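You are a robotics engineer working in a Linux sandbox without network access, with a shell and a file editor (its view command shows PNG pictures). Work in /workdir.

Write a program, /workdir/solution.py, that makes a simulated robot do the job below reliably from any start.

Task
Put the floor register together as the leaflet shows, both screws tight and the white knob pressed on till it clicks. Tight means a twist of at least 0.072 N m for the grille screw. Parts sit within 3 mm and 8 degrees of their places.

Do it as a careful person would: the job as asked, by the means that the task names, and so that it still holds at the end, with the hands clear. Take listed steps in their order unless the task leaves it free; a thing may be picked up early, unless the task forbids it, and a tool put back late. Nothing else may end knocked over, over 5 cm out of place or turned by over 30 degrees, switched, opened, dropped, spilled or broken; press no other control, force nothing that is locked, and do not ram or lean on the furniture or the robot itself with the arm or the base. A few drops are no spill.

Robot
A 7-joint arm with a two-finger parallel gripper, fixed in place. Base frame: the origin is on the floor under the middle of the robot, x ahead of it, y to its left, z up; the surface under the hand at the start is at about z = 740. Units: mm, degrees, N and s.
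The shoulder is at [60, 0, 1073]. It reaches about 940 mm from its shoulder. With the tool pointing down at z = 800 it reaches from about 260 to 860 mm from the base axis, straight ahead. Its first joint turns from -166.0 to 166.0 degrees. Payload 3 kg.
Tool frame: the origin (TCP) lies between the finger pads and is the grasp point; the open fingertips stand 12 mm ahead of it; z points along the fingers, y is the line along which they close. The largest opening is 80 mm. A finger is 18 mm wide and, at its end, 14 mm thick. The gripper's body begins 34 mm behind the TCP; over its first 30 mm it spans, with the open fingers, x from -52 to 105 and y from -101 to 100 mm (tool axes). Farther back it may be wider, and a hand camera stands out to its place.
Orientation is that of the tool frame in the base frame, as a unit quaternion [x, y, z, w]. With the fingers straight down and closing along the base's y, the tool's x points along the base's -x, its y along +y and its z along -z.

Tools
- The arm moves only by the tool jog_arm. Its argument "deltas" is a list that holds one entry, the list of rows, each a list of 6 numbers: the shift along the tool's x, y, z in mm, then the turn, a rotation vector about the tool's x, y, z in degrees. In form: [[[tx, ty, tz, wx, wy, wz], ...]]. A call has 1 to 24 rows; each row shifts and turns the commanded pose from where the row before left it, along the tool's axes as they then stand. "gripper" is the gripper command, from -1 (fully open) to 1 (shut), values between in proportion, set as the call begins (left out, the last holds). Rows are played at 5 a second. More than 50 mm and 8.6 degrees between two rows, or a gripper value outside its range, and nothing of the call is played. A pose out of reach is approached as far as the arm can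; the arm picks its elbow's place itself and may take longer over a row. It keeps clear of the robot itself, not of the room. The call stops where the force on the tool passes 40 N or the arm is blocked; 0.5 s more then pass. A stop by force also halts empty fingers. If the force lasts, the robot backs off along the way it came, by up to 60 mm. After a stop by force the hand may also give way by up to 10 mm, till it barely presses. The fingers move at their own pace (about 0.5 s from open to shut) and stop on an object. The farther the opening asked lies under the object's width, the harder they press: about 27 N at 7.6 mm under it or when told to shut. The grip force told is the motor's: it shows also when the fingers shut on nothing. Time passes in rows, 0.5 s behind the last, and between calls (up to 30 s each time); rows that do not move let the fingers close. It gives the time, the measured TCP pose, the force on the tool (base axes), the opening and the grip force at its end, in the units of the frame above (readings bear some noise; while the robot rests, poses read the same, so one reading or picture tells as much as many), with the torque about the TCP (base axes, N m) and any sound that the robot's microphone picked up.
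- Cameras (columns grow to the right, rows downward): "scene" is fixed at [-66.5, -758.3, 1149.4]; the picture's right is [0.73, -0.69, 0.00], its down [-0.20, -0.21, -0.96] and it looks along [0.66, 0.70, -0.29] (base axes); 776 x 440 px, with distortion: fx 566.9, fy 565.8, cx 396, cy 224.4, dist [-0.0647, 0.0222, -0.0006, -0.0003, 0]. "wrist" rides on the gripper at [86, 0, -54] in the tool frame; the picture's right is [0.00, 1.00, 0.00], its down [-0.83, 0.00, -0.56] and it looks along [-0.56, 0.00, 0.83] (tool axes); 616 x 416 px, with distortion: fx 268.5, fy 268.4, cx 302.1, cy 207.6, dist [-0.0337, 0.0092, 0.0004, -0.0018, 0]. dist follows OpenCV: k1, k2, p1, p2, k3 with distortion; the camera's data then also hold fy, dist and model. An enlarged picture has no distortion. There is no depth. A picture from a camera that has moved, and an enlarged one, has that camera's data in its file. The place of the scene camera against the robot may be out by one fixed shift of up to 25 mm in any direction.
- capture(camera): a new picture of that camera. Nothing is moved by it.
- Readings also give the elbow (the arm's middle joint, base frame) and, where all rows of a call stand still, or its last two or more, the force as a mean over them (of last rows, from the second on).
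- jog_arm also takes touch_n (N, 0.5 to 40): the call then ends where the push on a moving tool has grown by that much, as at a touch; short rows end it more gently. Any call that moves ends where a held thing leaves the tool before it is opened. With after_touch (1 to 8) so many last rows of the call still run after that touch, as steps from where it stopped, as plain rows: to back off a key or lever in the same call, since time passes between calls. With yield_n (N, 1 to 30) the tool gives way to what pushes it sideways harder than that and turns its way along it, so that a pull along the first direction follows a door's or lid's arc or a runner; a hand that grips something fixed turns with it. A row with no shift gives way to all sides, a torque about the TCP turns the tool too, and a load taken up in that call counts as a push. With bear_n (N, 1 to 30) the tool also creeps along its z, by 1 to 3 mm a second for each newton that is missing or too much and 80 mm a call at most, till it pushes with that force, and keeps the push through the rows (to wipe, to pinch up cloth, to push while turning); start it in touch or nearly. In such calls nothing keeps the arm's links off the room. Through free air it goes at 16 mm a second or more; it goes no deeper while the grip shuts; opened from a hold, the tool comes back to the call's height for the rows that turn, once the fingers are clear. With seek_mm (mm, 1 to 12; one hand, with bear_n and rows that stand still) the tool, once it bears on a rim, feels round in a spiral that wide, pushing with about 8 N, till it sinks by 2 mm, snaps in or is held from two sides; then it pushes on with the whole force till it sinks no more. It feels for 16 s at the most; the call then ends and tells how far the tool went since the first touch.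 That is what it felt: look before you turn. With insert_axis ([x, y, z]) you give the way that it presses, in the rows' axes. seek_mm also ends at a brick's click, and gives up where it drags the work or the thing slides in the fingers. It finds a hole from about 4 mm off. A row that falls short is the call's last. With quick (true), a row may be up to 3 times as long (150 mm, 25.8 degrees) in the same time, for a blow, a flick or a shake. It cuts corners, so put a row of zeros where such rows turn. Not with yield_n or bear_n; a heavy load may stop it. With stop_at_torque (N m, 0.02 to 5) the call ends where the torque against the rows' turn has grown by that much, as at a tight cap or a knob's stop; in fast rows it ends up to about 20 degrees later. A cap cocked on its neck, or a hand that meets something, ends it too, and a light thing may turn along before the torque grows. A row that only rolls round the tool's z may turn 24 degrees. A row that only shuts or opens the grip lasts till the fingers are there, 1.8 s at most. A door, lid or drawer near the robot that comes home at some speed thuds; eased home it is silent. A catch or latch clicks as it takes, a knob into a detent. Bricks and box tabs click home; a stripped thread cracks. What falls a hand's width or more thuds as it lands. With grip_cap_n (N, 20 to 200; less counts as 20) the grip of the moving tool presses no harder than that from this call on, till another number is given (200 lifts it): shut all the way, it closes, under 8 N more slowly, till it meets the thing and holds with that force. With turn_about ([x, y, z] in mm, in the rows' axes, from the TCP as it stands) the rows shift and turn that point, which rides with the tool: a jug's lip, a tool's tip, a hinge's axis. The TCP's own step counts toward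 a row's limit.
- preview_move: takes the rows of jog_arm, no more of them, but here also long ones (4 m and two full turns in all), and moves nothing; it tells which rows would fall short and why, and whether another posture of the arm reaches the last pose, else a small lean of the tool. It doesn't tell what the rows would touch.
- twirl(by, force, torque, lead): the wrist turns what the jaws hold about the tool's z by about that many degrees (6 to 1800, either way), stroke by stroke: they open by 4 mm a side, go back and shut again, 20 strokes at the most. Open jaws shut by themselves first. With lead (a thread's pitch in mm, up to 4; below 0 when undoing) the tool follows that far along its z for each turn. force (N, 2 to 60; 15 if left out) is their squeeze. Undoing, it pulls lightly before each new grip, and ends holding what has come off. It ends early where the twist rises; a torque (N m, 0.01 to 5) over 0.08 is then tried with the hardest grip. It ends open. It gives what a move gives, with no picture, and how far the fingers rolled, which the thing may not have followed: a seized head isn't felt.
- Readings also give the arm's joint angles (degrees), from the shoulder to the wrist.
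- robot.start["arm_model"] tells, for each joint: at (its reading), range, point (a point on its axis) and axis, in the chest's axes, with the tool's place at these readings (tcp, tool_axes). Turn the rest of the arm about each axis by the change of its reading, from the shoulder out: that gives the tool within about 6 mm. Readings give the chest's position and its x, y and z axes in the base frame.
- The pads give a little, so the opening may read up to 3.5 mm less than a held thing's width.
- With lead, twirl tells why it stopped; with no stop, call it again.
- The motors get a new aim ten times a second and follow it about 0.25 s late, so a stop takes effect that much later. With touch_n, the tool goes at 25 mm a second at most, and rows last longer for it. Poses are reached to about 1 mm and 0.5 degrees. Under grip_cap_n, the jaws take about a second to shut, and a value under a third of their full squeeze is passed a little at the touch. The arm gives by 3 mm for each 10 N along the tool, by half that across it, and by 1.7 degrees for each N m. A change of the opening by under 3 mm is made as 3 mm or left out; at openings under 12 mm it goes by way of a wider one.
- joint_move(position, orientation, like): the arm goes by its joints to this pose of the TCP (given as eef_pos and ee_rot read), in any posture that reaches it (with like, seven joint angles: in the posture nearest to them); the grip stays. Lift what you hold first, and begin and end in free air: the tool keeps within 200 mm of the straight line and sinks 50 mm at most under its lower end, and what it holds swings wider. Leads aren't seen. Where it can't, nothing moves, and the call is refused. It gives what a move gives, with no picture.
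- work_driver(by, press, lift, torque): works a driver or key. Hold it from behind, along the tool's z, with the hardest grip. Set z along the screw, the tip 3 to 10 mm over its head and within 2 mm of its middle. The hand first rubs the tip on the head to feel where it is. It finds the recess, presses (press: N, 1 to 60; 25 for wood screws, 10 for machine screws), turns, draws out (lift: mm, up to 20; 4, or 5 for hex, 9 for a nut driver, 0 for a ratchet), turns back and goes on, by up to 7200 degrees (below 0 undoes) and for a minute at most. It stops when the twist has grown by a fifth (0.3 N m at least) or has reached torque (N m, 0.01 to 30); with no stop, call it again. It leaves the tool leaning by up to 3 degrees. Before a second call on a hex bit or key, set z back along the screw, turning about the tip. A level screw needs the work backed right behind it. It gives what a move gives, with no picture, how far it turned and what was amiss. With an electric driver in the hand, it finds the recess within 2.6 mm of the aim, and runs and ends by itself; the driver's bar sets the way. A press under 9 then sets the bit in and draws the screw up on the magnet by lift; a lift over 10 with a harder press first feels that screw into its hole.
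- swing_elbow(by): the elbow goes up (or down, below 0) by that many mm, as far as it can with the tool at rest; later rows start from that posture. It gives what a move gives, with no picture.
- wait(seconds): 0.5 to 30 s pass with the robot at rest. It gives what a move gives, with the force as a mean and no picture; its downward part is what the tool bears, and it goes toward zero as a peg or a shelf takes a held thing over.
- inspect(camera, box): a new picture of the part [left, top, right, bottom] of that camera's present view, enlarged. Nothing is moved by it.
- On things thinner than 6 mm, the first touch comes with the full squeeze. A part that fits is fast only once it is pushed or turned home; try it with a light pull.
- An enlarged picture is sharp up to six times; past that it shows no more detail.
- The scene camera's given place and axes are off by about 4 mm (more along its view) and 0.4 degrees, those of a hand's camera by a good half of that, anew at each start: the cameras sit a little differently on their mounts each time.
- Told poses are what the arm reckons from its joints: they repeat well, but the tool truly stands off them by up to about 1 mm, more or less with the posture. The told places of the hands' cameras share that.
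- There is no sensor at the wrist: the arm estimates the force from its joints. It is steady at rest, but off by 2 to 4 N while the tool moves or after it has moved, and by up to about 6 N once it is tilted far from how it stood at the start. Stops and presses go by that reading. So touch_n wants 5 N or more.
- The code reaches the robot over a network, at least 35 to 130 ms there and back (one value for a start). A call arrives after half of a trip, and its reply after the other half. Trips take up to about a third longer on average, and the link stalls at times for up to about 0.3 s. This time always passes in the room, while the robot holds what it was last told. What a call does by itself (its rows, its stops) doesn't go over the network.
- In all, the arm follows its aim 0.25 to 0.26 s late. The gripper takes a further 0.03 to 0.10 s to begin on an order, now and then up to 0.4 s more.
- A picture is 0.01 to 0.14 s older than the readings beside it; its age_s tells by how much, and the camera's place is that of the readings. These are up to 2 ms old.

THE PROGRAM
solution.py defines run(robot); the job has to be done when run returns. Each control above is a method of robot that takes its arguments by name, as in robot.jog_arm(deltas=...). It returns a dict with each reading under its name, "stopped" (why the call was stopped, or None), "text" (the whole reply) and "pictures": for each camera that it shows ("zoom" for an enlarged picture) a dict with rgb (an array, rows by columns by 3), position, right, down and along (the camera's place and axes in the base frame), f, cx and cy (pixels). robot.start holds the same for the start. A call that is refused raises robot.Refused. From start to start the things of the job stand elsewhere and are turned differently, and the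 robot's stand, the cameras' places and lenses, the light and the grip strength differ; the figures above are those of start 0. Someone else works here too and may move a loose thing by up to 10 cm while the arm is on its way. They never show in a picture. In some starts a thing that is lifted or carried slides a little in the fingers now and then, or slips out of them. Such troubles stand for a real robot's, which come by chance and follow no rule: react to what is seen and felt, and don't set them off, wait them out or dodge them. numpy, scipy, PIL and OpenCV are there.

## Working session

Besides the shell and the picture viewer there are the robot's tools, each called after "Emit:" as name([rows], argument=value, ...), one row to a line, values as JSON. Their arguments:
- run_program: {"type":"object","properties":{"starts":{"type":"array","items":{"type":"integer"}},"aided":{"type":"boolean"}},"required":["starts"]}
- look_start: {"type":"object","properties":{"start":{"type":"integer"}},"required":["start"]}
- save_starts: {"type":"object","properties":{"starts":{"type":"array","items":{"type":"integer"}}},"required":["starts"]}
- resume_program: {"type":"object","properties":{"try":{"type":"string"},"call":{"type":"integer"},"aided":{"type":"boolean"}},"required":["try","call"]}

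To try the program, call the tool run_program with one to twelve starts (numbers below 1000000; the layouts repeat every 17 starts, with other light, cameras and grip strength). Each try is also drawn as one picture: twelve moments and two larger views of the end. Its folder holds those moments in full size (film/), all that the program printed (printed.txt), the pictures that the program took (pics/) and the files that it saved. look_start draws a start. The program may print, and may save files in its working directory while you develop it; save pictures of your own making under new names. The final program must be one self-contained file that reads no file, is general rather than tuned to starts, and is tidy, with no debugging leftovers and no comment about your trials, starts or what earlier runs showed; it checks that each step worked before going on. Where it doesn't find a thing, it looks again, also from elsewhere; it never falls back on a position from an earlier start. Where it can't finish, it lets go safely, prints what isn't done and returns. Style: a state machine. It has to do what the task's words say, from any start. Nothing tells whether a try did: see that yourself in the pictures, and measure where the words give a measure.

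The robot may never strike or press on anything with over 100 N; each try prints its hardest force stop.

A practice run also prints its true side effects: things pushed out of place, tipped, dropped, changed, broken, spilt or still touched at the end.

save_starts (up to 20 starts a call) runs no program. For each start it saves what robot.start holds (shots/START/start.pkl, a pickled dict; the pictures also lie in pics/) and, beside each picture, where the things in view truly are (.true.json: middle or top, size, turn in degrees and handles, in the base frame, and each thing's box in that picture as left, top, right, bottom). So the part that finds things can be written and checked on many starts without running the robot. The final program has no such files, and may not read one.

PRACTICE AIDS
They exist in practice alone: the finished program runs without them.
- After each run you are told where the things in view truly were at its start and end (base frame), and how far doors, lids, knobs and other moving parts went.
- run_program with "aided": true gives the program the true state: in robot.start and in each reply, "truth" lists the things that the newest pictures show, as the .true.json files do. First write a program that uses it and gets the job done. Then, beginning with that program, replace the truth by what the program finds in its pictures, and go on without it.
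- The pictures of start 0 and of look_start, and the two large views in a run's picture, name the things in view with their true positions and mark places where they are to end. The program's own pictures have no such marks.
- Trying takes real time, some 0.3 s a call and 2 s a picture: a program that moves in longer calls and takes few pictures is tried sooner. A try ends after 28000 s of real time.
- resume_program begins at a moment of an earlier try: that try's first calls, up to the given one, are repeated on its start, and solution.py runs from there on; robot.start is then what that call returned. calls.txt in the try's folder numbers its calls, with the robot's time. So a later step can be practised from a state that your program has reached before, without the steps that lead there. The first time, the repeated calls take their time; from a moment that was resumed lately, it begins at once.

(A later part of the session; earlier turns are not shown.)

```bash
cd /workdir && cat dev/p5_steps.py
```

```text
# ---------------------------------------------------------------- the job

SLOTS = [-126.0 + 42 * k for k in range(7)]
HOLES = [-163.0, 163.0]
LEDGE, BAR_LEVEL, GRILLE_LEVEL, PLATE, KNOB_LEVEL, STEM_TOP = 12.0, 19.0, 50.0, 61.0, 63.0, 72.0
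HEAD_HEIGHT, KNOB_HEIGHT = 4.0, 18.0
HOLE_TO_END, STAND_FLOOR = 14.4, 5.0
# How far a thing may be raised, rolled and pitched, and still be taken in the usual way.
LEANS = {"grille": (3.5, 2.5, 1.2), "tie bar": (4, 11, 2.5), "knob": (5, 8, 5)}
THREAD_PITCH, THREAD_LENGTH = 0.8, 5.0
TIGHT = 0.15
MOST_SLANT = 4.0
MOST_VISITS = 14


class Job(Hands):
    """A state machine: each step does one thing, checks it and names the next step.

    A step that names none leaves the choice to next_task.
    """

    def __init__(self, robot):
        super().__init__(robot)
        self.frame, self.grille = None, None
        self.fitted = {}
        self.suspect = None
        self.empty_holes = list(HOLES)
        self.loose_heads = {}
        self.driver_home = None
        self.done = set()
        # A fit or a plan that has nothing to go by ends in a ValueError.
        self.troubles = (Trouble, robot.Refused, ValueError)

    def wanted(self):
        counts = {"grille": 1, "tie bar": 1, "driver": 1, "louver": len(self.empty_slots()),
                  "knob": 1, "block": 1}
        return {kind: 0 if kind in self.done else count for kind, count in counts.items()}

    def empty_slots(self):
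        return [x for x in SLOTS if x not in self.fitted]

    def in_frame(self, x, z):
        return nudged(self.frame, [x, 0, z, 0, 0, 0])

    # -- the frame

    def find_frame(self):
        arm, camera = self.arm, self.camera
        arm.go(raised(arm.aim, max(0, 400 - arm.height)), gripper=-1.0)
        for azimuth in (0, 40, -40, 80, -80):
            area = flat_pose(*(turn_z(azimuth) @ [500, 0, 0])[:2], azimuth)
            arm.go(camera.vantage(area[:3, 3], 560, azimuth, 85))
            picture = camera.take()
            plan = Plan([picture], raised(area, 50), (380, 600), 3)
            for pose, _ in plan.search(FRAME_WALLS, range(0, 180, 3), 14, 80, 3, 0.2):
                fit = fit_shape(FRAME, [picture], pose, FLAT, 12, slack=2)
                if fit.score > 0.55 and self.measure_frame(fit.pose, picture):
                    return self.look_round
        raise Trouble("the frame is not in sight")

    def measure_frame(self, pose, overview):
        arm, camera = self.arm, self.camera
        if pose[:2, 1] @ pose[:2, 3] < 0:
            pose = nudged(pose, [0, 0, 0, 0, 0, 180])
        wood = overview.project(apply(pose, skin(box(450, (-250, 100), 0), 15)))
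        camera.tint = [float(np.median(sample(hue, wood[overview.shows(wood)])))
                       for hue in overview.hues()]
        above = camera.vantage(apply(pose, [0, 0, RIM_HEIGHT]), 300, yaw_of(pose) + 90, 88)
        for x, y, least in ((0, 0, 0.7), (-380, -150, 0.68), (380, -150, 0.65), (-300, -250, 0.6),
                            (0, 0, 0.5)):
            if not self.calibrated:
                arm.go(shifted(above, pose[:3, :3] @ [x, y, 0]))
                self.calibrated = camera.calibrate(least)
        if not self.calibrated:
            raise Trouble("the fingertips are not seen well enough to place the camera")
        arm.go(above)
        picture = self.close_up(FRAME, pose, 12)
        fit = fit_shape(FRAME_RIM, [picture], pose, (8, 8, 3, 0, 0, 8), 10, slack=0.8)
        if fit.score < 0.7:
            return False
        pose = raised(fit.pose, TABLE - fit.pose[2, 3])
        self.bench = Bench(pose)
        self.frame = max((pose, nudged(pose, [0, 0, 0, 0, 0, 180])),
                         key=lambda frame: self.post_glint(picture, frame))
        self.bench.add("frame", self.frame)
        return True

    @staticmethod
    def post_glint(picture, frame):
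        """How bright the posts' tops are, were the frame to face this way."""
        tops = [[x - 17 + side + across, y, 27.5] for x in SLOTS for side in (-6.8, 6.8)
                for y in (-48.5, 48.5) for across in (-0.7, 0, 0.7)]
        return -sample(picture.tone("dark"), picture.project(apply(frame, tops))).mean()

    def look_round(self):
        self.survey()
        if any(len(self.bench.all(kind)) < count for kind, count in self.wanted().items()
               if kind != "block"):
            self.survey()
        for bar in self.bench.all("tie bar"):
            self.note_stand(bar)

    # -- louvers

    def plan_louver(self, louver):
        """(cost, grasp, opening): a grip across the fork that also reaches an empty slot."""
        offers = []
        for side, tilt in itertools.product((0, 180), (0, -10, 8)):
            seated = make_pose([0, 0, 18], hand_down(side, tilt))
            strain = min(self.arm.strain(self.in_frame(x, LEDGE) @ seated) for x in self.empty_slots())
            for height, roll in ((18, 0), (23, 0), (23, 4), (23, -4), (23, 9), (23, -9)):
                hold = make_pose([0, 0, height], hand_down(side, tilt, roll))
                cost = abs(tilt) / 4 + abs(roll) / 2 + (height - 18) / 2 + 6 * strain ** 2
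                if strain < 1:
                    offers.append((cost, louver.pose @ hold, 32))
        return self.cheapest(offers, [louver])

    def clear_slot(self):
        """A louver did not go in: another may have fallen into the frame there."""
        self.stray, self.suspect = self.suspect, None

    def take_louver(self):
        louvers = self.need("louver")
        plans = [(self.plan_louver(louver), louver) for louver in louvers]
        plans = [(plan, louver) for plan, louver in plans if plan]
        if not plans:
            raise self.lose(self.chance.choice(louvers), "no louver lies handy")
        (_, grasp, _), louver = max(plans, key=lambda pair: self.arm.strain(
            self.in_frame(0, LEDGE) @ inverse(pair[1].pose) @ pair[0][1]) - 0.02 * pair[0][0])
        hold = inverse(louver.pose) @ grasp
        self.travel(raised(grasp, 65), width=32)
        self.refit(louver, LOUVER, [self.close_up(LOUVER, louver.pose, 12)])
        self.take_hold(louver, louver.pose @ hold, (9, 14))
        self.centre_hold()
        self.arm.rise(25)
        return self.seat_louver

    def refit_frame(self, picture, hiders):
        """The frame as this posture of the arm sees it; only its sides are seen well."""
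        fit = fit_shape(FRAME_RIM, [picture], self.frame, (0, 2, 0.5, 0, 0.3, 0.2), 3, hiders, 0.6)
        return nudged(self.frame, offset(self.frame, fit.pose) * [0, 1, 0, 0, 0, 1] * (fit.score > 0.5))

    def seat_louver(self):
        arm = self.arm
        slot = min(self.empty_slots(), key=lambda x: arm.strain(self.hand_for(self.in_frame(x, LEDGE))))
        self.travel(self.hand_for(self.in_frame(slot, RIM_HEIGHT + 25)))
        for along, aside in ((0, 0), (0, 0), (1.5, 1), (-1.5, -1), (0, 2), (0, -2)):
            arm.go(self.hand_for(self.in_frame(slot, RIM_HEIGHT + 7)), step=10)
            picture = self.camera.take(apply(self.in_frame(slot, RIM_HEIGHT), box(40, 66, (0, 15))))
            self.check_hold(ROD, picture, (3, 0.5, 3, 2, 0, 0.3), least=0.6)
            frame = self.refit_frame(picture, LOUVER.placed(arm.pose @ self.held.pose))
            seat = nudged(frame, [slot + along, aside, LEDGE, 0, 0, 0])
            arm.settle(self.hand_for(raised(seat, RIM_HEIGHT - LEDGE + 3)), (1.5, 0.4, 1.5))
            if not arm.feel(-(RIM_HEIGHT - LEDGE - 3) * UP, 10, step=3):
                arm.feel(-9 * UP)
            if (arm.pose @ self.held.pose)[2, 3] < seat[2, 3] + 1.8:
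                break
        else:
            self.suspect = Thing("louver", self.in_frame(slot, LEDGE))
            raise Trouble("the louver does not go down into its notches")
        self.let_go(26, 60)
        if not self.louver_seated(slot, self.close_up(LOUVER, seat, 10)):
            raise Trouble("the louver is not seen in its notches")
        self.suspect = None
        self.note_fitted("louver", self.in_frame(slot, LEDGE))

    def louver_seated(self, slot, picture):
        """Whether the picture, or else a nearer one, shows a louver in this slot's notches."""
        seat = self.in_frame(slot, LEDGE)

        def shown(picture):
            fit = fit_shape(LOUVER, [picture], seat, (4, 1, 0, 0, 0, 4), 5, UPPER_WALLS.placed(self.frame))
            miss = offset(seat, fit.pose)
            return fit.score > 0.35 and fit.count > 30 and abs(miss[0]) < 3.5 and abs(miss[5]) < 3

        return shown(picture) or shown(self.view(seat[:3, 3], 200, None, 88, 80, 60))

    def unseated_louver(self):
        """A slot whose louver is not seen in its notches, or None."""
        picture = self.view(self.in_frame(0, LEDGE)[:3, 3], 290, yaw_of(self.bench.pose) + 90, 88, 175, 80)
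        return next((slot for slot in SLOTS if not self.louver_seated(slot, picture)), None)

    def check_louvers(self):
        slot = self.unseated_louver()
        if slot is not None:
            self.bench.forget(self.fitted[slot])
            self.stray = Thing("louver", self.fitted.pop(slot).pose)
            raise Trouble("a louver does not lie in its notches")
        return self.take_bar

    # -- tie bar

    def note_stand(self, bar):
        """A bar that is off the table sits in its stand."""
        if bar.place[2] > TABLE + 2.5:
            self.bench.forget(*self.bench.all("stand"))
            self.bench.add("stand", raised(bar.pose, TABLE - bar.place[2]))

    def plan_bar(self, bar):
        offers = []
        for end, tilt in itertools.product((0, 180), (0, -10)):
            hold = make_pose([0, 0, 37], hand_down(end, tilt))
            strain = min(self.arm.strain(self.bar_seat(way) @ hold) for way in (0, 180))
            offers.append((abs(tilt) / 4 + 6 * strain ** 2, bar.pose @ hold, 26, hold))
        return self.cheapest(offers, [bar])

    def take_bar(self):
        bar = self.need("tie bar")[0]
        facing = heading(bar.place)
        side = facing + wrap(yaw_of(bar.pose) + 90 - facing, 180)
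        picture = self.view(apply(bar.pose, BAR.middle), 250, side, 55, span=160)
        self.refit(bar, BAR, [picture], (8, 8, 0, 3, 0, 8), least=0.45)
        plan = self.plan_bar(bar)
        if plan is None:
            raise self.lose(bar, "the tie bar does not stand handy")
        _, grasp, width, hold = plan
        self.travel(raised(grasp, 60), width)
        picture = self.camera.take(apply(bar.pose, box(100, 25, (0, 54))))
        self.refit(bar, BAR, [picture], (0, 3, 0, 3, 0, 2), 4, 0.45)
        bar.pose = flat_pose(*bar.place[:2], yaw_of(bar.pose), bar.place[2])
        self.note_stand(bar)
        self.take_hold(bar, bar.pose @ hold, (1.5, 6))
        self.centre_hold((0, 0, 37))
        self.arm.rise(25, step=4)
        return self.seat_bar

    def bar_seat(self, way, lean=0.0):
        return self.in_frame(0, BAR_LEVEL) @ make_pose([0, 0, 0], turn_z(way) @ turn([lean, 0, 0]))

    def by_tab_edges(self):
        return self.held.kind == "tie bar" and abs(self.held.pose[1, 0]) > 0.8

    def plan_seating(self, hold):
        """(cost, hand, opening, seat) for a tie bar so held; it may lean a little to spare the hand."""
        seats = [(abs(lean), self.bar_seat(way, lean)) for way in (0, 180) for lean in (0, 3, -3, 6, -6)]
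        offers = [(cost, seat @ inverse(hold), 24, seat) for cost, seat in seats]
        return self.cheapest(offers, [self.stray], 3)

    def lower_bar(self, seat, along, aside):
        """Lowers the bar so far off its seat; tells how high over the seat it stopped."""
        arm = self.arm
        arm.go(self.hand_for(raised(seat, 24)), step=8)
        if not self.by_tab_edges():
            picture = self.camera.take()
            fit = fit_shape(BAR, [picture], arm.pose @ self.held.pose, (0, 0.5, 0, 0.3, 0, 1), 2)
            if fit.score > 0.5:
                self.held.pose = inverse(arm.pose) @ fit.pose
            seat = self.refit_frame(picture, []) @ inverse(self.frame) @ seat
        seat = nudged(seat, [along, aside, 0, 0, 0, 0])
        arm.settle(self.hand_for(raised(seat, 19)), (0.6, 0.5, 1.5), touch_n=12)
        gap = 19
        for _ in range(2):
            if gap > 15:
                arm.feel(-(gap + 3) * UP, 10)
                gap = (arm.pose @ self.held.pose)[2, 3] - seat[2, 3]
        return gap

    def seat_bar(self):
        """A bar that stops high is on the forks and is tried aside; one on the pins, along."""
        plan = self.plan_seating(self.held.pose)
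        if plan is None:
            raise Trouble("no room to set the tie bar on the pins")
        seat = plan[3]
        self.travel(self.hand_for(raised(seat, 60)))
        if self.by_tab_edges():
            self.check_hold(BAR, self.camera.take(), (0.5, 0, 2.5, 0, 1, 0), 4, 0.35)
        alongs, asides = [-3, 3, -1.5, 1.5], [-2.2, 2.2, -1.2, 1.2]
        along, aside, gaps = 0, 0, {}
        while True:
            gap = gaps[along, aside] = self.lower_bar(seat, along, aside)
            if gap > 9 and asides:
                aside = asides.pop()
            elif 3 < gap <= 9 and alongs:
                along = alongs.pop()
            else:
                break
        # The bar may have slid in the fingers; then its seat is where it went deepest.
        if gap > 3 and self.lower_bar(seat, *min(gaps, key=lambda at: gaps[at] + abs(at[0]) / 2)) > 9:
            raise Trouble("the tie bar does not go down onto the pins")
        self.let_go(24, 60)
        self.note_fitted("tie bar", self.bar_seat(0))

    def bar_seated(self):
        seat = self.bar_seat(0)
        for aside, elevation in ((90, 50), (110, 60)):
            picture = self.view(apply(seat, BAR.middle), 230, yaw_of(self.bench.pose) + aside, elevation, 160)
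            fit = fit_shape(BAR_BACK, [picture], seat, (4, 0.8, 4, 0, 2, 0.5), 5)
            miss = offset(seat, fit.pose)
            if fit.score > 0.4 and abs(miss[0]) < 3 and abs(miss[2]) < 3.5 and abs(miss[4]) < 1.6:
                return True
        return False

    def check_bar(self):
        if not self.bar_seated():
            self.done.remove("tie bar")
            raise self.lose(self.bench.all("tie bar")[0], "the tie bar does not sit on the pins")
        return self.clear_screws
```

```bash
cd /workdir && cat dev/p4_job.py | sed -n 1,400p
```

```text
# ---------------------------------------------------------------- finding and handling things

class Sought(NamedTuple):
    """How a kind of thing is sought: by which mark at which level, and how it lies from there."""
    shape: Shape
    mark: Shape
    level: float
    yaws: range
    apart: tuple
    least: float
    lies: tuple = ((0, 0, 0, 0, 0, 0),)


class Long(NamedTuple):
    """A long thing in any attitude shows its tone within radius of its spine's x axis."""
    shape: Shape
    tone: str
    spine: np.ndarray
    length: float
    radius: float
    spins: tuple


class Grip(NamedTuple):
    """Where a thing can be pinched: the point, the line along which, and its width there."""
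    point: tuple
    across: tuple
    width: float
    cost: float = 0.0


SOUGHT = {
    "grille": Sought(GRILLE, GRILLE, 11, range(0, 180, 2), (250, 100), 0.35),
    "tie bar": Sought(BAR, BAR, 22, range(0, 180, 2), (250, 30), 0.25, ((0, 0, 5, 0, 0, 0),)),
    "driver": Sought(DRIVER_CAPS, DRIVER, 16, range(0, 360, 3), (40, 40), 0.12, (DRIVER_LIE,)),
    "louver": Sought(LOUVER, BLADE, 1, range(0, 180, 4), (30, 80), 0.2,
                     ((-2.5, 0, 0, 0, 0, 0), (2.5, 0, 0, 0, 0, 180))),
    "knob": Sought(KNOB, KNOB, 17, range(1), (30, 30), 0.3),
    "screw": Sought(SCREW, SCREW, 6, range(0, 360, 30), (25, 25), 0.3),
    "block": Sought(BLOCK, BLOCK, 18, range(0, 180, 4), (60, 60), 0.22),
}
SPINS = tuple(range(0, 360, 30))
LONG = {
    "louver": [Long(LOUVER, "brass", make_pose([-17.1, 0, 2.5], turn_z(90)), 102, 7, SPINS),
               Long(LOUVER, "grey", make_pose([2.5, 0, 0.6], turn_z(90)), 88, 22, SPINS)],
    "tie bar": [Long(BAR_BACK, "red", make_pose([0, 0, 12]), 276, 16, SPINS)],
    "grille": [Long(GRILLE, "copper", make_pose([0, 0, 9]), 350, 80, (0, 10, -10, 20, -20, 32, -32))],
    "driver": [Long(DRIVER_CAPS, "brass", make_pose([25.5, 0, 0]), 101, 22, (0,))],
}
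TAB_EDGES = Grip((0, 0, 37.5), (1, 0, 0), 15)
GRIPS = {
    "louver": [Grip((0, 0, 14), (0, 1, 0), 12), Grip((0, 0, 14), (1, 0, 0), 16, 1)]
    + [Grip((0, y, 1.5), (1, 0, 0), 39.5, 3) for y in (-26, 26)]
    + [Grip((x, y, 1), (0, 0, 1), 3, 3) for x in (-14, 14) for y in (-26, 26)],
    "tie bar": [Grip((0, 0, 36), (0, 1, 0), 4), TAB_EDGES],
    "grille": [Grip((0, 0, 8), (0, 1, 0), 22)],
    "driver": [Grip((x, 0, 0), (0, 1, 0), 32, abs(x - 22) / 8) for x in (4, 22)],
    "knob": [Grip((0, 0, 8), (0, 1, 0), 19.5), Grip((0, 0, 9), (0, 0, 1), 18, 2)],
}
LAYING_TURNS = np.array([hand_down(0, tilt, roll)
                         for tilt in range(-46, 43, 2) for roll in range(-14, 15, 2)])
ROUND_ABOUT = {"driver": (1, 0, 0), "knob": (0, 0, 1)}
# How far a load keeps from the open register until it has to go over it.
BERTH = {"louver": 78, "screw": 30, "knob": 30}
FLAT = (8, 8, 0, 0, 0, 8)
TIP_REACH = 12.5
CLEARANCE = 22.0
LANE = 45.0
EASY_REACH, FULL_REACH = 800.0, 960.0
MISHAP_REACH = (40, 40, 100, 22, 22, 35)


class Hands:
    """Looking, moving, picking up and putting down; the job's steps build on these.

    held is the thing in the fingers, with its pose in the tool's axes. stray is a thing that was
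    let go or lost and has not been seen since, with the pose that it is thought to have. mishaps
    are the poses at which the hand lately failed; plans keep away from them.
    """

    def __init__(self, robot):
        self.robot = robot
        self.arm = Arm(robot)
        self.camera = Camera(robot, self.arm)
        self.bench = None
        self.calibrated = False
        self.surveys = itertools.count()
        self.chance = np.random.default_rng(0)
        self.held, self.stray = None, None
        self.home, self.least_width = None, 0.0
        self.mishaps = []

    # -- moving

    def load(self):
        """Points over the held thing, in the tool's axes."""
        if self.held is None:
            return ()
        return apply(self.held.pose, np.concatenate([skin(b, 10) for b in BULK[self.held.kind]]))

    def clear_level(self, pose, opening, load):
        """(level, room): the lowest level, from this pose up, with room to spare, or with most."""
        rooms, most_strain = {}, max(0.9, self.arm.strain(pose))
        for lift in (0, 8, 16, 28, 40, 55, 70, 90, 115, 150, 200, 270, 350):
            if self.arm.strain(raised(pose, lift)) > most_strain + 0.05:
                break
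            rooms[lift] = self.bench.room(raised(pose, lift), opening, load=load)
            if rooms[lift] >= CLEARANCE:
                break
        lift = max(rooms, key=lambda lift: rooms[lift] - lift / 100)
        return pose[2, 3] + lift, rooms[lift]

    def route(self, stops, opening, step):
        """(poses, least room) over whatever stands between the stops; a load goes no higher than need be."""
        poses, load = [stops[0].copy()], self.load()
        for start, goal in zip(stops, stops[1:]):
            corners = np.array([start[:2, 3], goal[:2, 3]])
            if self.held and self.held.kind in BERTH:
                corners = self.bench.way_round(start[:3, 3], goal[:3, 3], BERTH[self.held.kind])
            run = np.r_[0, np.cumsum(np.linalg.norm(np.diff(corners, axis=0), axis=1) + 0.1)]
            leg = way(start, goal, math.inf, 7.5, fewest=run[-1] / (step - 2))
            for pose, at in zip(leg, np.linspace(0, run[-1], len(leg) + 1)[1:]):
                pose[:2, 3] = [np.interp(at, run, corners[:, axis]) for axis in (0, 1)]
            poses += leg
        if self.held:
            for pose in poses:
                pose[2, 3] = min(stops[0][2, 3], stops[-1][2, 3])
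        levels, rooms = zip(*[self.clear_level(pose, opening, load) for pose in poses])
        for index, pose in enumerate(poses):
            pose[2, 3] = max(levels[max(0, index - 1):index + 2])
        return poses, min(rooms[1:])

    def open_air(self, pose):
        """This pose, moved to where nothing tall stands near."""
        x, _, z = apply(inverse(self.bench.pose), pose[:3, 3])
        return make_pose(self.bench.at(np.clip(x, -280, 280), -110, z), pose[:3, :3])

    def travel(self, goal, width=None):
        """To the goal; where the straight way is tight or out of reach, the hand turns in the open."""
        arm, routes = self.arm, []
        opening, step = max(arm.width, width or 0), 28 if self.held else 40
        if self.bench.room(goal, opening, load=self.load()) > -1:
            for via in ([], [self.open_air(arm.aim), self.open_air(goal)]):
                poses, room = self.route([arm.aim, *via, goal], opening, step)
                if room > 2:
                    routes.append((arm.shortfall(poses + [goal]), len(via) - room, poses))
                    if room > 10 and routes[-1][0] == 0:
                        break
        shortfall, _, poses = min(routes, key=lambda route: route[:2], default=(2, 0, None))
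        if shortfall == 2:
            self.mishaps.append(goal)
            raise OutOfReach("the hand has no way to its pose")
        options = {} if width is None else {"gripper": 1 - width / 40}
        arm.go(*poses, goal, step=step, **options)

    def untangle(self):
        """After falling short of a pose: back to an easy posture."""
        arm = self.arm
        if self.held or not self.bench:
            arm.do("swing_elbow", by=400)
            return
        easy = self.open_air(raised(arm.aim, 280 - arm.height))
        with contextlib.suppress(OutOfReach):
            arm.go(*self.route([arm.aim, easy], arm.width, 40)[0])
        arm.straighten(make_pose(easy[:3, 3], hand_down(heading(easy[:3, 3]) + 45)))

    def way_in(self, hand, opening, but=()):
        """The direction from which the hand gets to this pose past the grille's rim, or None."""
        points = apply(hand, hand_skin(2 * math.ceil(opening / 2)))
        roofs = [grille for grille in self.bench.all("grille") if grille not in but]

        def open_above(shift):
            return all(roof.distance(points + shift + lift * UP, hollow=True) > 1.5
                       for roof in roofs for lift in range(3, 64, 10))

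        if open_above(0):
            return UP
        for lane in (-hand[:3, 2], unit(-hand[:3, 2] * [1, 1, 0.15])):
            if open_above(LANE * lane) and all(
                    self.bench.room(shifted(hand, run * lane + 3 * UP), opening, but, spare=3) > 1
                    for run in np.linspace(0, LANE, 6)):
                return lane
        return None

    def back_out(self, height, step):
        """Up by so much, after drawing out from under the grille's rim where need be."""
        arm = self.arm
        lane = self.way_in(arm.aim, arm.width) if self.bench else None
        if lane is not None and lane is not UP:
            arm.go(raised(arm.aim, 3), shifted(arm.aim, LANE * lane + 3 * UP), step=5)
        arm.rise(height, step)

    def cheapest(self, offers, but=(), least_room=1.5, spare=0.0, load=(), aslant=False):
        """Of (cost, pose, opening, ...) offers, the best for cost, free room and easy reach.

        The hand has to get to the pose from above, or else, if aslant, from any side.
        """
        best, least = None, np.inf
        for offer in sorted(offers, key=lambda offer: offer[0]):
            strain = self.arm.strain(offer[1])
            cost = offer[0] + 6 * strain ** 2
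            if strain < 1 and cost < least:
                failures = sum(math.exp(-np.sum((offset(mishap, offer[1]) / MISHAP_REACH) ** 2))
                               for mishap in self.mishaps)
                room = self.bench.room(offer[1], offer[2], but, load, spare)
                cost += 6 * failures + 0.06 * max(0, 12 - room) ** 2
                if room >= least_room and cost < least and failures < 2.2:
                    lane = self.way_in(offer[1], offer[2], but)
                    cost += 3 * (lane is not UP)
                    if (lane is UP or aslant and lane is not None) and cost < least:
                        best, least = (cost,) + offer[1:], cost
        return best

    def free_spots(self):
        spots = [self.bench.at(x, y) for x in range(-440, 441, 55) for y in range(-170, 101, 45)]
        return [spot for spot in spots
                if min(thing.distance(spot[None]) for thing in self.bench.things) > 50]

    # -- looking

    def face(self, target, distance, yaw=None, elevation=80, width=None):
        """Takes the camera to look at the target from about that side."""
        yaw = heading(target) if yaw is None else yaw
        offers = []
        for aside, lower, farther in itertools.product(
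                (0, 20, -20, 45, -45, 90, -90, 135, -135, 180), (0, 10, 20, 32, -12), (1, 1.3, 1.7)):
            hand = self.camera.vantage(target, distance * farther, yaw + aside, elevation - lower)
            if self.arm.strain(hand) < 0.7:
                hidden = self.bench.hides(target, apply(hand, self.camera.mount[:3, 3]))
                offers.append((abs(aside) / 20 + abs(lower) / 8 + (farther - 1) * 8 + 9 * hidden,
                               hand, max(self.arm.width, width or 0)))
        for _ in range(4):
            best = self.cheapest(offers, least_room=20)
            if best is None:
                break
            with contextlib.suppress(OutOfReach):
                return self.travel(best[1], width)
            if self.arm.twisted():
                self.untangle()
            else:
                offers = [offer for offer in offers if offer[1] is not best[1]]
        raise OutOfReach("no place to look from")

    def snap(self, target, span):
        """An enlarged picture that reaches span to either side of the target."""
        lens = self.arm.pose @ self.camera.mount
        return self.camera.take(target + box(span, 0.6 * span, 0) @ lens[:3, :3].T)

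    def view(self, target, distance, yaw=None, elevation=80, span=None, width=None):
        self.face(target, distance, yaw, elevation, width)
        return self.camera.take() if span is None else self.snap(target, span)

    def close_up(self, shape, pose, margin):
        """A picture of a shape from where the hand stands."""
        around = box(*[(low - margin, high + margin) for low, high
                       in zip(shape.corners.min(0), shape.corners.max(0))])
        return self.camera.take(apply(pose, around))

    def lookouts(self, again):
        """Takes the camera over each part of the table in turn, the nearest first."""
        spots = [(-300, -120), (-420, 120), (0, 0), (400, 120), (300, -120)] if again else [
            (-370, -30), (0, 20), (370, -30)]
        while spots:
            spot = min(spots, key=lambda s: np.linalg.norm(self.bench.at(*s) - self.arm.pose[:3, 3]))
            spots.remove(spot)
            try:
                self.face(self.bench.at(*spot), 400 if again else 440,
                          yaw_of(self.bench.pose) + (110 if again else 90), 85, 4 if again else 80)
            except OutOfReach:
                continue
            yield spot

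    def survey(self):
        """Pictures of the whole table, and in them the loose things that are not known yet."""
        bench = self.bench
        pictures = [self.camera.take() for _ in self.lookouts(again=next(self.surveys) % 2)]
        self.find_leaflet(pictures)
        for kind, count in self.wanted().items():
            if len(bench.all(kind)) < count:
                self.find(kind, count, pictures)

    def wanted(self):
        raise NotImplementedError

    def find_leaflet(self, pictures):
        bench = self.bench
        known = bench.all("leaflet")
        spots = apply(bench.pose, list(itertools.product(range(-320, 321, 8), range(70, 300, 8), [0])))
        guesses = []
        for yaw in yaw_of(bench.pose) + np.arange(-30, 31, 3):
            contrast = outline_contrast(LEAFLET, pictures, spots, turn_z(yaw))
            guesses.append((contrast.max(), make_pose(spots[contrast.argmax()], turn_z(yaw))))
        guesses.sort(key=lambda guess: -guess[0])
        best = best_fit(fit_shape(LEAFLET, pictures, pose, FLAT, 8, slack=1.5) for _, pose in guesses[:3])
        if best.score > 0.35:
            bench.forget(*known)
            bench.add("leaflet", best.pose)
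        elif not known:
            raise Trouble("the leaflet is not in sight")

    def find(self, kind, count, pictures):
        sought, bench = SOUGHT[kind], self.bench
        hiders = bench.hiders([t for t in bench.things if t.kind in ("stand", "screw")], 1)
        plan = Plan(pictures, nudged(bench.pose, [-10, 10, sought.level, 0, 0, 0]), (565, 285), 2,
                    hiders)
        matches = plan.search(sought.mark, sought.yaws, 7, sought.apart, count + 3, sought.least)
        fits = [(fit_shape(sought.shape, pictures, nudged(pose, lie), FLAT, 8, hiders, 1.2), match)
                for pose, match in matches for lie in sought.lies]
        for fit, _ in sorted(fits, key=lambda pair: -pair[0].score * pair[1]):
            body = apply(fit.pose, sought.shape.middle + box(4, 4, 0) - sought.shape.middle[2] * UP)
            fresh = all(thing.distance(body) > 8 for thing in bench.all(kind))
            near = np.linalg.norm(fit.pose[:2, 3]) < FULL_REACH
            if fresh and near and fit.score > 0.42 and len(bench.all(kind)) < count:
                bench.add(kind, fit.pose)

    def need(self, kind):
        """The known things of a kind; looks for them, twice if need be, where there is none."""
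        for _ in range(2):
            if not self.bench.all(kind):
                self.survey()
        if not self.bench.all(kind):
            self.stray = Thing(kind, self.bench.pose)
            raise Trouble(f"no {kind} in sight")
        return self.bench.all(kind)

    def make_stray(self, thing):
        self.bench.forget(thing)
        self.stray = thing

    def lose(self, thing, why):
        """The trouble that a known thing has to be sought anew."""
        self.make_stray(thing)
        thing.setbacks += 1
        return Trouble(why)

    def refit(self, thing, shape, pictures, spread=FLAT, reach=8, least=0.55):
        """Corrects a thing's pose from nearer pictures."""
        hiders = self.bench.hiders([thing] + self.bench.all("stand") + self.bench.all("louver"))
        fit = fit_shape(shape, pictures, thing.pose, spread, reach, hiders)
        if fit.score < least:
            raise self.lose(thing, f"the {thing.kind} is not where it was")
        thing.pose = fit.pose

    def check_hold(self, shape, picture, spread, reach=6, least=0.5, about=0.0):
        """Measures how the held thing sits in the fingers; spread holds at x = about."""
        hand, pivot = self.arm.pose, make_pose([about, 0, 0])
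        shape = Shape(*[(tone, corners - [about, 0, 0]) for tone, corners in shape.solids],
                      sharp=shape.sharp)
        guess = hand @ self.held.pose @ pivot
        fit = best_fit(fit_shape(shape, [picture], raised(guess, -sag), spread, near)
                       for sag, near in ((0, 1.5), (2.5, 1.5), (5, 1.5), (0, reach)))
        if fit.score < least:
            raise Trouble(f"the {self.held.kind} does not sit in the fingers as it should")
        self.held.pose = inverse(hand) @ fit.pose @ inverse(pivot)

    # -- finding a thing in any attitude

    def lookalikes(self, margin):
        """The parts of known things whose colour could be taken for another thing's."""
        return [(pose, corners + margin * np.sign(corners - corners.mean(0)))
                for thing in self.bench.things if thing.kind not in ("frame", "grille", "wall")
                for pose, corners in thing.boxes()[:1]]

    def search(self, kind, place):
        """The pose of a thing that was last known near the place, or None."""
        spots = [self.bench.at(x, y) for x in (-420, -210, 0, 210, 420) for y in (-150, 50)]
        spots += [apply(grille.pose, [0, 0, 11]) for grille in self.bench.all("grille") if kind not in LONG]
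        spots.sort(key=lambda spot: np.linalg.norm(spot - place))
        for spot in [np.r_[place[:2], TABLE]] + spots:
            with contextlib.suppress(OutOfReach):
                pose = self.search_long(kind, spot) if kind in LONG else self.search_small(kind, spot)
                if pose is not None:
                    return pose
        return None

    def search_small(self, kind, spot):
        sought, bench = SOUGHT[kind], self.bench
        picture = self.view(spot, 300, None, 86, 170, 80)
        on_grille = spot[2] > TABLE + 5
        if kind == "screw":
            hiders = [apply(*part) for part in self.lookalikes(1)]
        else:
            hiders = [grille.solids(2)[0] for grille in bench.all("grille") if not on_grille]
        plan = Plan([picture], make_pose(spot + sought.level * UP), (200, 200), 1, hiders)
        for pose, _ in plan.search(sought.mark, sought.yaws, 5, sought.apart, 6 if on_grille else 3,
                                   0.8 * sought.least):
            pixel = picture.project(apply(pose, sought.mark.middle * [1, 1, 0]))
            level = bench.level_under(picture.on_level(pixel, TABLE + 70))
            place = picture.on_level(pixel, level + sought.level)
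            if bench.bears(place):
                pose = self.locate_screw(place) if kind == "screw" else self.locate_knob(place - 7.5 * UP)
                if pose is not None:
                    return pose
        return None

    def locate_screw(self, place):
        """The pose of the brass speck at this place, if it is a screw; a side view may be blocked."""
        fits = []
```

```bash
cd /workdir && cat dev/p4_job.py | sed -n 400,760p
```

```text
        fits = []
        for side in (45, -85, 140):
            with contextlib.suppress(OutOfReach):
                fits.append(self.fit_screw(place, side))
                if not 0.45 < fits[-1].score < 0.72:
                    break
        best = best_fit(fits)
        # Inside the register the end of a louver's rod looks much like a screw.
        least = 0.72 if best.score and best.pose[2, 3] > TABLE + 25 else 0.6
        return best.pose if best.score > least else None

    def fit_screw(self, place, side):
        pictures, rays = [], []
        for aside, elevation in ((-35, 82), (side, 55)):
            picture = self.view(place, 165, heading(place) + aside, elevation, span=34, width=40)
            pixel = picture.speck("brass", place, 25, (40, 260))
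            if pixel is None:
                return best_fit([])
            pictures.append(picture)
            rays.append((picture.eye, picture.ray(pixel)))
            place = picture.on_level(pixel, place[2])
        middle = meeting(rays, place)
        for picture, (eye, ray) in zip(pictures, rays):
            picture.pose = shifted(picture.pose, middle - eye - ((middle - eye) @ ray) * ray)
        guesses = [nudged(make_pose(middle, turn_z(yaw) @ turn([0, pitch, 0])), [-6.5, 0, 0, 0, 0, 0])
                   for pitch in range(-81, 90, 18) for yaw in range(0, 360, 15)]
        guesses.sort(key=lambda pose: -sum(
            sample(p.tone("brass"), p.project(apply(pose, SCREW.corners * 0.9))).mean() for p in pictures))
        return best_fit(fit_shape(SCREW, pictures, guess, (3, 3, 3, 0, 25, 25), 3, slack=0.5)
                        for guess in guesses[:4])

    def locate_knob(self, middle):
        """Looks at a white speck from three sides; gives its pose if it is the knob."""
        pictures = self.three_views(middle, 42)
        best = fit_by_sight_lines(KNOB, pictures, make_pose(middle - 9 * UP))
        if best.score > 0.55:
            face = apply(best.pose, drum(2, [(18, 1.5), (18, 6.2)]))
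            bore, ring = sample(pictures[1].tone("white"), pictures[1].project(face)).reshape(2, -1).mean(1)
            pose = nudged(best.pose, [0, 0, 18, 180, 0, 0]) if bore < ring - 0.4 else best.pose
        else:
            fits = []
            for pitch, pace in ((0, 360), (30, 60), (60, 30), (90, 10), (120, 30), (150, 60)):
                for yaw in range(0, 360, pace):
                    rot = turn_z(yaw) @ turn([0, pitch, 0])
                    fit = fit_by_sight_lines(KNOB_BODY, pictures, make_pose(middle - 9 * rot[:, 2], rot))
                    fits.append(fit._replace(score=fit.score + 0.05 * (pitch % 90 == 0)))
            best = best_fit(fits)
            pose = best.pose
        core = apply(pose, skin(box(5, 5, (4, 14)), 2.5))
        foreign = [np.mean(np.max([sample(picture.tone(tone), picture.project(core))
                                   for tone in ("copper", "brass", "dark")], 0) > 0.78)
                   for picture in pictures]
        afloat = (apply(pose, KNOB_BODY.corners)[:, 2].min() > self.bench.level_under(core.mean(0)) + 4.5
                  and np.linalg.norm((pose[:3, 3] - self.bench.at(0, 0))[:2]) > 15)
        return pose if best.score > 0.45 and np.median(foreign) < 0.22 and not afloat else None

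    def three_views(self, place, span):
        return [self.view(place, 120 + 0.8 * span, heading(place) + side, elevation, span, 80)
                for side, elevation in ((50, 62), (0, 88), (-50, 62))]

    def spines(self, long, pictures, place, half):
        """The ends of the stretches of line round a place where a long thing may lie."""
        pitch = 2.5 if long.radius < 10 else 4.0
        axes = [np.arange(at - half, at + half, pitch) for at in place[:2]]
        heights = np.arange(1, 230 if long.shape is DRIVER_CAPS else 100, pitch)
        points = np.stack(np.meshgrid(*axes, TABLE + heights), -1).reshape(-1, 3)
        known = [thing.solids(1)[0] for thing in self.bench.things if "louver" in thing.kind]
        if long.tone == "grey":
            known = self.bench.hiders(self.bench.all("grille"), 2)
        votes = votes_for(pictures, long.tone, points, min(2.5 * long.radius + 8, 80), known)
        # A thin rod may be hidden or dull in one of the pictures.
        for least in (3, 2) if long.radius < 10 else (3,):
            lines = list(self.lines_in(long, points[votes >= least]))
            if lines:
                break
        return lines

    def lines_in(self, long, points):
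        points = points[self.bench.bears(points)]
        for pose, corners in self.lookalikes(5):
            points = points[box_gaps(corners, apply(inverse(pose), points)) > 0]
        points = points[::len(points) // 3000 + 1]
        for _ in range(3):
            if len(points) > 20:
                ends, near = line_through(points, long.radius, long.length, self.chance)
                points = points[~near]
                if np.linalg.norm(ends[1] - ends[0]) > 0.25 * long.length:
                    yield ends

    def search_long(self, kind, spot):
        marks, visited = LONG[kind], []
        span, close = max(190, 0.75 * marks[0].length), 0.6 * marks[0].length + 50
        wide = self.three_views(spot + 20 * UP, span)
        middles = [ends.mean(0) for long in marks for ends in self.spines(long, wide, spot, span)]
        for middle in sorted(middles, key=lambda middle: np.linalg.norm(middle - spot) // 60):
            if all(np.linalg.norm(middle - other) > 25 for other in visited):
                visited.append(middle)
                fit = self.fit_near(kind, self.three_views(middle, close), middle, close)
                if fit.score > 0.45:
                    return fit.pose
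        return None

    def fit_near(self, kind, pictures, place, half):
        """The best fit round a place of a long thing that is not one of those known."""
        marks = [np.zeros(3), LONG[kind][0].spine[:3, 3]]
        known = [apply(thing.pose, marks) for thing in self.bench.things if kind in thing.kind]
        fits = [self.fit_long(long, pictures, ends) for long in LONG[kind]
                for ends in self.spines(long, pictures, place, half)[:1]]
        return best_fit(fit for fit in fits if all(
            np.linalg.norm(other - apply(fit.pose, marks), axis=1).min() > 8 for other in known))

    def fit_long(self, long, pictures, ends):
        """The best fit of a long thing whose spine runs through the ends."""
        def fit_at(spine):
            fit = fit_shape(long.shape, pictures, spine @ inverse(long.spine), (5, 5, 5, 10, 10, 10),
                            5 + long.length / 50, slack=0.8)
            corners = apply(fit.pose, long.shape.corners)
            sunk = np.any((corners[:, 2] < TABLE - 4) & self.bench.bears(corners))
            stemless = 1 - filling(BAR.solids[-1], fit.pose, pictures) if long.shape is BAR_BACK else 0
            return fit._replace(score=fit.score + 0.05 * (fit.pose[2, 2] - 1) - 0.5 * sunk - 0.4 * stemless)

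        spines = []
        for first, last in (ends, ends[::-1]):
            along, unseen = unit(last - first), long.length - np.linalg.norm(last - first)
            rot = turn_z(heading(along)) @ turn([0, angle_between(along, UP) - 90, 0])
            for slide, spin in itertools.product((-0.5, 0, 0.5) if unseen > 8 else (0,), long.spins):
                spines.append(make_pose(ends.mean(0) + slide * unseen * along, rot @ turn([spin, 0, 0])))
        best = best_fit(map(fit_at, spines))
        for _ in range(2):
            best = best_fit([best] + [
                fit_at(nudged(best.pose @ long.spine, [slide * long.length, 0, 0, 0, 0, 0]))
                for slide in (0, 0.03, -0.03, 0.06, -0.06)])
        if long.shape is LOUVER and self.fork_evidence(best.pose, pictures) < 0:
            turned_over = fit_at(nudged(best.pose, [0, 0, 1.2, 180, 0, 0]) @ long.spine)
            return turned_over._replace(score=best.score)
        return best

    @staticmethod
    def fork_evidence(pose, pictures):
        """Above zero if a louver so posed looks rough on its fork's side and smooth on its back."""
        axes = np.meshgrid(np.arange(-9, 10, 0.7), np.arange(-10, 10, 0.7), [0.6])
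        patch, evidence = apply(pose, np.stack(axes, -1)[:, :, 0]), 0.0
        for picture in pictures:
            shades = cv2.GaussianBlur(sample(picture.tone("shade"), picture.project(patch)), (0, 0), 1)
            rough = np.abs(cv2.Laplacian(shades, -1, ksize=3))[2:-2, 2:-2].mean()
            facing = unit(picture.eye - pose[:3, 3]) @ pose[:3, 2]
            evidence += facing ** 3 * np.clip(np.log(rough / 0.09 + 1e-3), -2, 1)
        return evidence

    # -- picking up and putting down

    def take_hold(self, thing, grasp, widths):
        """From above the grasp: down, shut, and check that the opening lies within widths."""
        arm = self.arm
        grasp = raised(grasp, max(0, TABLE + 1 - apply(grasp, hand_skin(round(arm.width)))[:, 2].min()))
        above = arm.aim[2, 3] - grasp[2, 3]
        arm.go(raised(grasp, above), step=15)
        if arm.feel(-(above - 3) * UP, 10, step=5):
            raise self.lose(thing, f"something is in the way of the {thing.kind}")
        with contextlib.suppress(Trouble):
            arm.settle(grasp, (1.0, 0.8, 0.8), 2, touch_n=12)
        self.shut_on(thing, widths)

    def pinch(self, thing, grip, widths, aside=0.0, sink=2.5, lane=UP):
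        """In by the lane, down till the fingertips touch, aside as far as is free, and shut."""
        arm = self.arm
        hover = raised(grip, 14 if lane is UP else 3)
        run = (arm.aim[:3, 3] - hover[:3, 3]) @ lane
        arm.go(shifted(hover, run * lane), step=15)
        if not arm.feel(-run * lane, 10, step=5):
            arm.settle(hover, (0.6, 0.6, 0.8), 3, touch_n=12)
            arm.feel(grip[:3, 3] - hover[:3, 3] - sink * UP, 6)
        if (arm.pose[:3, 3] - grip[:3, 3]) @ lane > 2.5:
            raise self.lose(thing, f"something is in the way of the {thing.kind}")
        if aside:
            arm.rise(1.5)
            arm.feel(aside * unit(grip[:3, 0] * [1, 1, 0]), 5, step=1)
            arm.feel(-2.5 * UP, 5, step=1)
        self.shut_on(thing, widths)

    def shut_on(self, thing, widths):
        arm = self.arm
        opening = arm.width
        if not widths[0] < arm.grip(0) < widths[1]:
            arm.grip(opening)
            raise self.lose(thing, f"the fingers missed the {thing.kind}")
        self.bench.forget(thing)
        self.held, self.stray = Thing(thing.kind, inverse(arm.pose) @ thing.pose), None
        self.home, self.least_width = thing.pose, 0.55 * widths[0]

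    def centre_hold(self, point=(0, 0, 0), across=(0, 1, 0)):
        """The jaws have centred this point of the held thing, and squared its sides there."""
        hold = self.held.pose
        line = hold[:3, :3] @ across
        rot = turn_onto(line, [0, np.sign(line[1]), 0]) @ hold[:3, :3]
        self.held.pose = make_pose(apply(hold, point) * [1, 0, 1] - rot @ point, rot)

    def hand_for(self, pose):
        """The hand's pose that brings the held thing to this pose."""
        return pose @ inverse(self.held.pose)

    def tip(self):
        """Where the working end of the held screw, driver or knob is."""
        return apply(self.arm.pose @ self.held.pose, [TIPS[self.held.kind], 0, 0])

    def tip_is_at(self, point, direction):
        """A touch has shown that, along this direction, the tip is level with the point."""
        shift = direction * ((point - self.tip()) @ direction)
        self.held.pose = shifted(self.held.pose, shift @ self.arm.pose[:3, :3])

    def upright(self, tip, yaw):
        """The hand that holds the screw or driver plumb, with its tip at that point."""
        hold = self.held.pose
        rot = turn_onto(hand_down(yaw) @ hold[:3, 0], -UP) @ hand_down(yaw)
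        return make_pose(tip - rot @ apply(hold, [TIPS[self.held.kind], 0, 0]), rot)

    def slant(self):
        """The slant of the held screw or driver."""
        return slant_of(self.held.pose[:3, 0])

    def propped(self, tip, yaw, lean, tilt):
        """The hand, so tilted, with the held thing's tip at a point and its shaft leaning so."""
        pivot = tip - TIPS[self.held.kind] * hand_down(yaw, lean)[:, 2]
        return make_pose(pivot - hand_down(yaw, tilt) @ self.held.place, hand_down(yaw, tilt))

    def swivelled(self, slant):
        """The held thing has been swung in the fingers to this slant."""
        self.held.pose = make_pose(self.held.place,
                                   turn([0, slant - self.slant(), 0]) @ self.held.pose[:3, :3])

    def put_down(self, pose):
        """Lowers the held thing to about this pose until it rests there, and lets go."""
        self.travel(raised(self.hand_for(pose), 25))
        if not self.arm.feel(-17 * UP, 8, step=3):
            self.arm.feel(-16 * UP, 6)
        self.let_go(self.arm.width + 12, 50)

    def let_go(self, width, height):
        self.arm.grip(width)
        self.held, self.stray = None, Thing(self.held.kind, self.arm.pose @ self.held.pose)
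        self.arm.rise(min(height, 15), step=5)
        self.arm.rise(height - min(height, 15), step=25)

    # -- righting a thing that lies awkwardly

    @staticmethod
    def righting(kind, up, turns):
        """(cost, turn): of these turns of the hand, the one that brings the tool's up nearest to up."""
        leans = np.degrees(np.arccos(np.clip(turns[:, 2] @ up, -1, 1)))
        costs = leans / (2 if kind == "tie bar" else 6) + 3 * np.abs(turns[:, 2, 1])
        return costs.min(), turns[costs.argmin()]

    def grip_offers(self, thing, pose, grip, skews):
        """(cost, hand, opening, pose, grip) for each way to put the fingers round this grip."""
        point = apply(pose, grip.point)
        turns = LAYING_TURNS[LAYING_TURNS[:, 2, 0] > -(grip.point[2] + 18) / 100]
        for across in np.outer((1, -1), pose[:3, :3] @ grip.across):
            slope = 90 - angle_between(across, UP)
            rolls = {float(np.clip(slope + askew, -most, most)) for most in (4, 12, 22) for askew in skews
                     if abs(slope) < most + 28}
            for roll, skew, tilt in itertools.product(rolls, skews, (-48, -40, -28, -14, 0, 14)):
                rot = turn_z(heading(across) - 90 + skew) @ turn([roll, 0, 0]) @ hand_down(0, tilt)
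                up = turn_onto(across @ rot, [0, 1, 0]) @ (pose[:3, 2] @ rot)
                righting = self.righting(thing.kind, up, turns)[0]
                if grip is TAB_EDGES:
                    righting = abs(slant_of(-up)) / 15 if -44 < slant_of(-up) < 47 else 25
                cost = (grip.cost + righting + abs(tilt) / 15 + abs(roll) / 10
                        + (abs(slope - roll) + abs(skew)) / 4)
                for depth, gap in itertools.product((2, 7, 10.5), (16, 9)):
                    hand = make_pose(point - rot @ [tilt * depth / 90, 0, depth], rot)
                    opening = grip.width + gap
                    sunk = TABLE - apply(hand, np.concatenate(fingertips(opening)))[:, 2].min()
                    if sunk < 1.5:
                        yield (cost + depth / 5 + 12 / gap + self.chance.uniform(0, 1.5),
                               raised(hand, max(sunk, 0)), opening, pose, grip)

    def plan_rescue(self, thing, skews=(0,)):
        """Any grip on the thing, askew by one of these angles, after which it can be set down right."""
        axis = np.array(ROUND_ABOUT.get(thing.kind, (0, 0, 0)))
        poses = [thing.pose @ make_pose([0, 0, 0], turn(axis * spin))
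                 for spin in (range(0, 360, 15) if axis.any() else [0])]
        offers = [offer for pose in poses for grip in GRIPS[thing.kind]
                  for offer in self.grip_offers(thing, pose, grip, skews)]
        if not axis.any():
            offers = [offer for offer in offers if self.arm.strain(offer[1]) < 1 and thing.distance(
                apply(offer[1], hand_skin(2 * math.ceil(offer[2] / 2))), hollow=True) > 1]
        return self.cheapest(offers, [thing], 0.5, spare=3, aslant=True)

    def can_stroke(self, thing, stroke, opening):
        """Whether the fingers can go down at the stroke's start and along it, meeting only the thing."""
        hands = [hand for pair in zip(stroke, stroke[1:]) for hand in [pair[0]] + way(*pair, 25)]
        return (max(map(self.arm.strain, stroke)) < 0.9 and self.way_in(stroke[0], opening) is UP
                and thing.distance(apply(stroke[0], hand_skin(opening)), hollow=True) > 2
                and all(self.bench.room(hand, opening, spare=3) > 2 for hand in hands))

    def plan_topple(self, louver):
        """(stroke, opening): fingers to either side of the fork tip an overturned louver back."""
        across, along, fork = louver.pose[:3, :3].T
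        if fork[2] > 0.2 or abs(along[2]) > 0.3:
            return None
        ahead = unit(np.cross(along, UP))
        ahead *= -np.sign(ahead @ (fork if fork[2] > -0.95 else across))
        edge = min(apply(louver.pose, [[20, 0, 0], [-20, 0, 2]]), key=lambda point: point @ ahead)
        floor = apply(louver.pose, LOUVER.corners)[:, 2].min()
        for lowest, tilt, side in itertools.product((4, 9, 14), (0, -20), (0, 180)):
            rot = hand_down(heading(ahead) + side, tilt)
            stroke = [make_pose(np.r_[(edge + run * ahead)[:2], floor + height] - TIP_REACH * rot[:, 2], rot)
                      for run, height in ((-18, lowest), (-9, lowest), (16, 21), (50, 21))]
            if self.can_stroke(louver, stroke, 26):
                return stroke, 26
        return None

    def plan_push(self, thing):
        """(stroke, opening): shut fingers move a part of the thing into the open."""
        bench, offers = self.bench, []
        points = np.concatenate([apply(pose, skin(corners, 18)) for pose, corners in thing.boxes()])
        for point, angle in itertools.product(self.chance.permutation(points)[:100], range(0, 360, 30)):
            ahead = turn_z(angle)[:, 0]
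            ends = np.array([point, point + 45 * ahead])
            far = np.maximum(np.linalg.norm(ends[:, :2], axis=1) - EASY_REACH, 0)
            before, after = np.min([other.gaps(ends) + 30 * (other.kind in GRIPS)
                                    for other in bench.things], 0) - 2 * far
            if after > before + 10 and bench.bears(point + 150 * ahead):
                tips = np.r_[point[:2], max(point[2] - 5, bench.level_under(point) + 1.5)]
                for side, tilt in itertools.product(range(0, 360, 90), (0, -20, -38)):
                    rot = hand_down(angle + side, tilt)
                    offers.append((before - after + abs(tilt) / 8 + self.chance.uniform(0, 10), [
                        make_pose(tips + run * ahead - TIP_REACH * rot[:, 2], rot) for run in (-22, 45)]))
        for _, stroke in sorted(offers, key=lambda offer: offer[0]):
            if self.can_stroke(thing, stroke, 0):
                return stroke, 0
        raise Trouble(f"the {thing.kind} lies where the fingers cannot reach it")

    def plan_bed(self, wishes, holds, rest):
        """A pose for the held thing on the table: one of the wishes, or where a hold is easy.

        rest gives the axes, in the thing's own, that are to stand upright; holds are told in those.
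        """
        hold, load = self.held.pose @ rest, self.load()
        low, body = np.r_[load, np.concatenate(fingertips(self.arm.width))], hand_skin(20)
        spare = (body[body[:, 2] < -15] @ LAYING_TURNS[:, 2].T).min(0) - (low @ LAYING_TURNS[:, 2].T).min(0)
        _, lean = self.righting(self.held.kind, hold[:3, 2], LAYING_TURNS[spare >= min(4.5, spare.max())])
        lowest = (low @ lean[2]).min()
        beds = [(-20, wish) for wish in wishes] + [
            (0, flat_pose(*spot[:2], yaw_of(self.bench.pose) + yaw))
            for spot in self.free_spots() for yaw in range(0, 360, 45)]
        offers = []
        for cost, bed in beds:
            rot = turn_z(yaw_of(bed) - heading(lean @ hold[:3, 1]) + 90) @ lean
            hand = make_pose([*(bed[:3, 3] - rot @ hold[:3, 3])[:2], TABLE - lowest], rot)
            cost += (np.linalg.norm(hand[:3, 3] - self.arm.pose[:3, 3]) / 80 + self.chance.uniform(0, 1)
                     + min(6 * self.arm.strain(bed @ easy) + 12 * (self.bench.room(bed @ easy, 32) < 3)
                           for easy in holds))
            offers.append((cost, hand, self.arm.width + 12))
        plan = self.cheapest(offers, least_room=4, spare=8, load=load)
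        if plan is None:
            raise Trouble(f"no free place for the {self.held.kind}")
        return plan[1] @ self.held.pose
```

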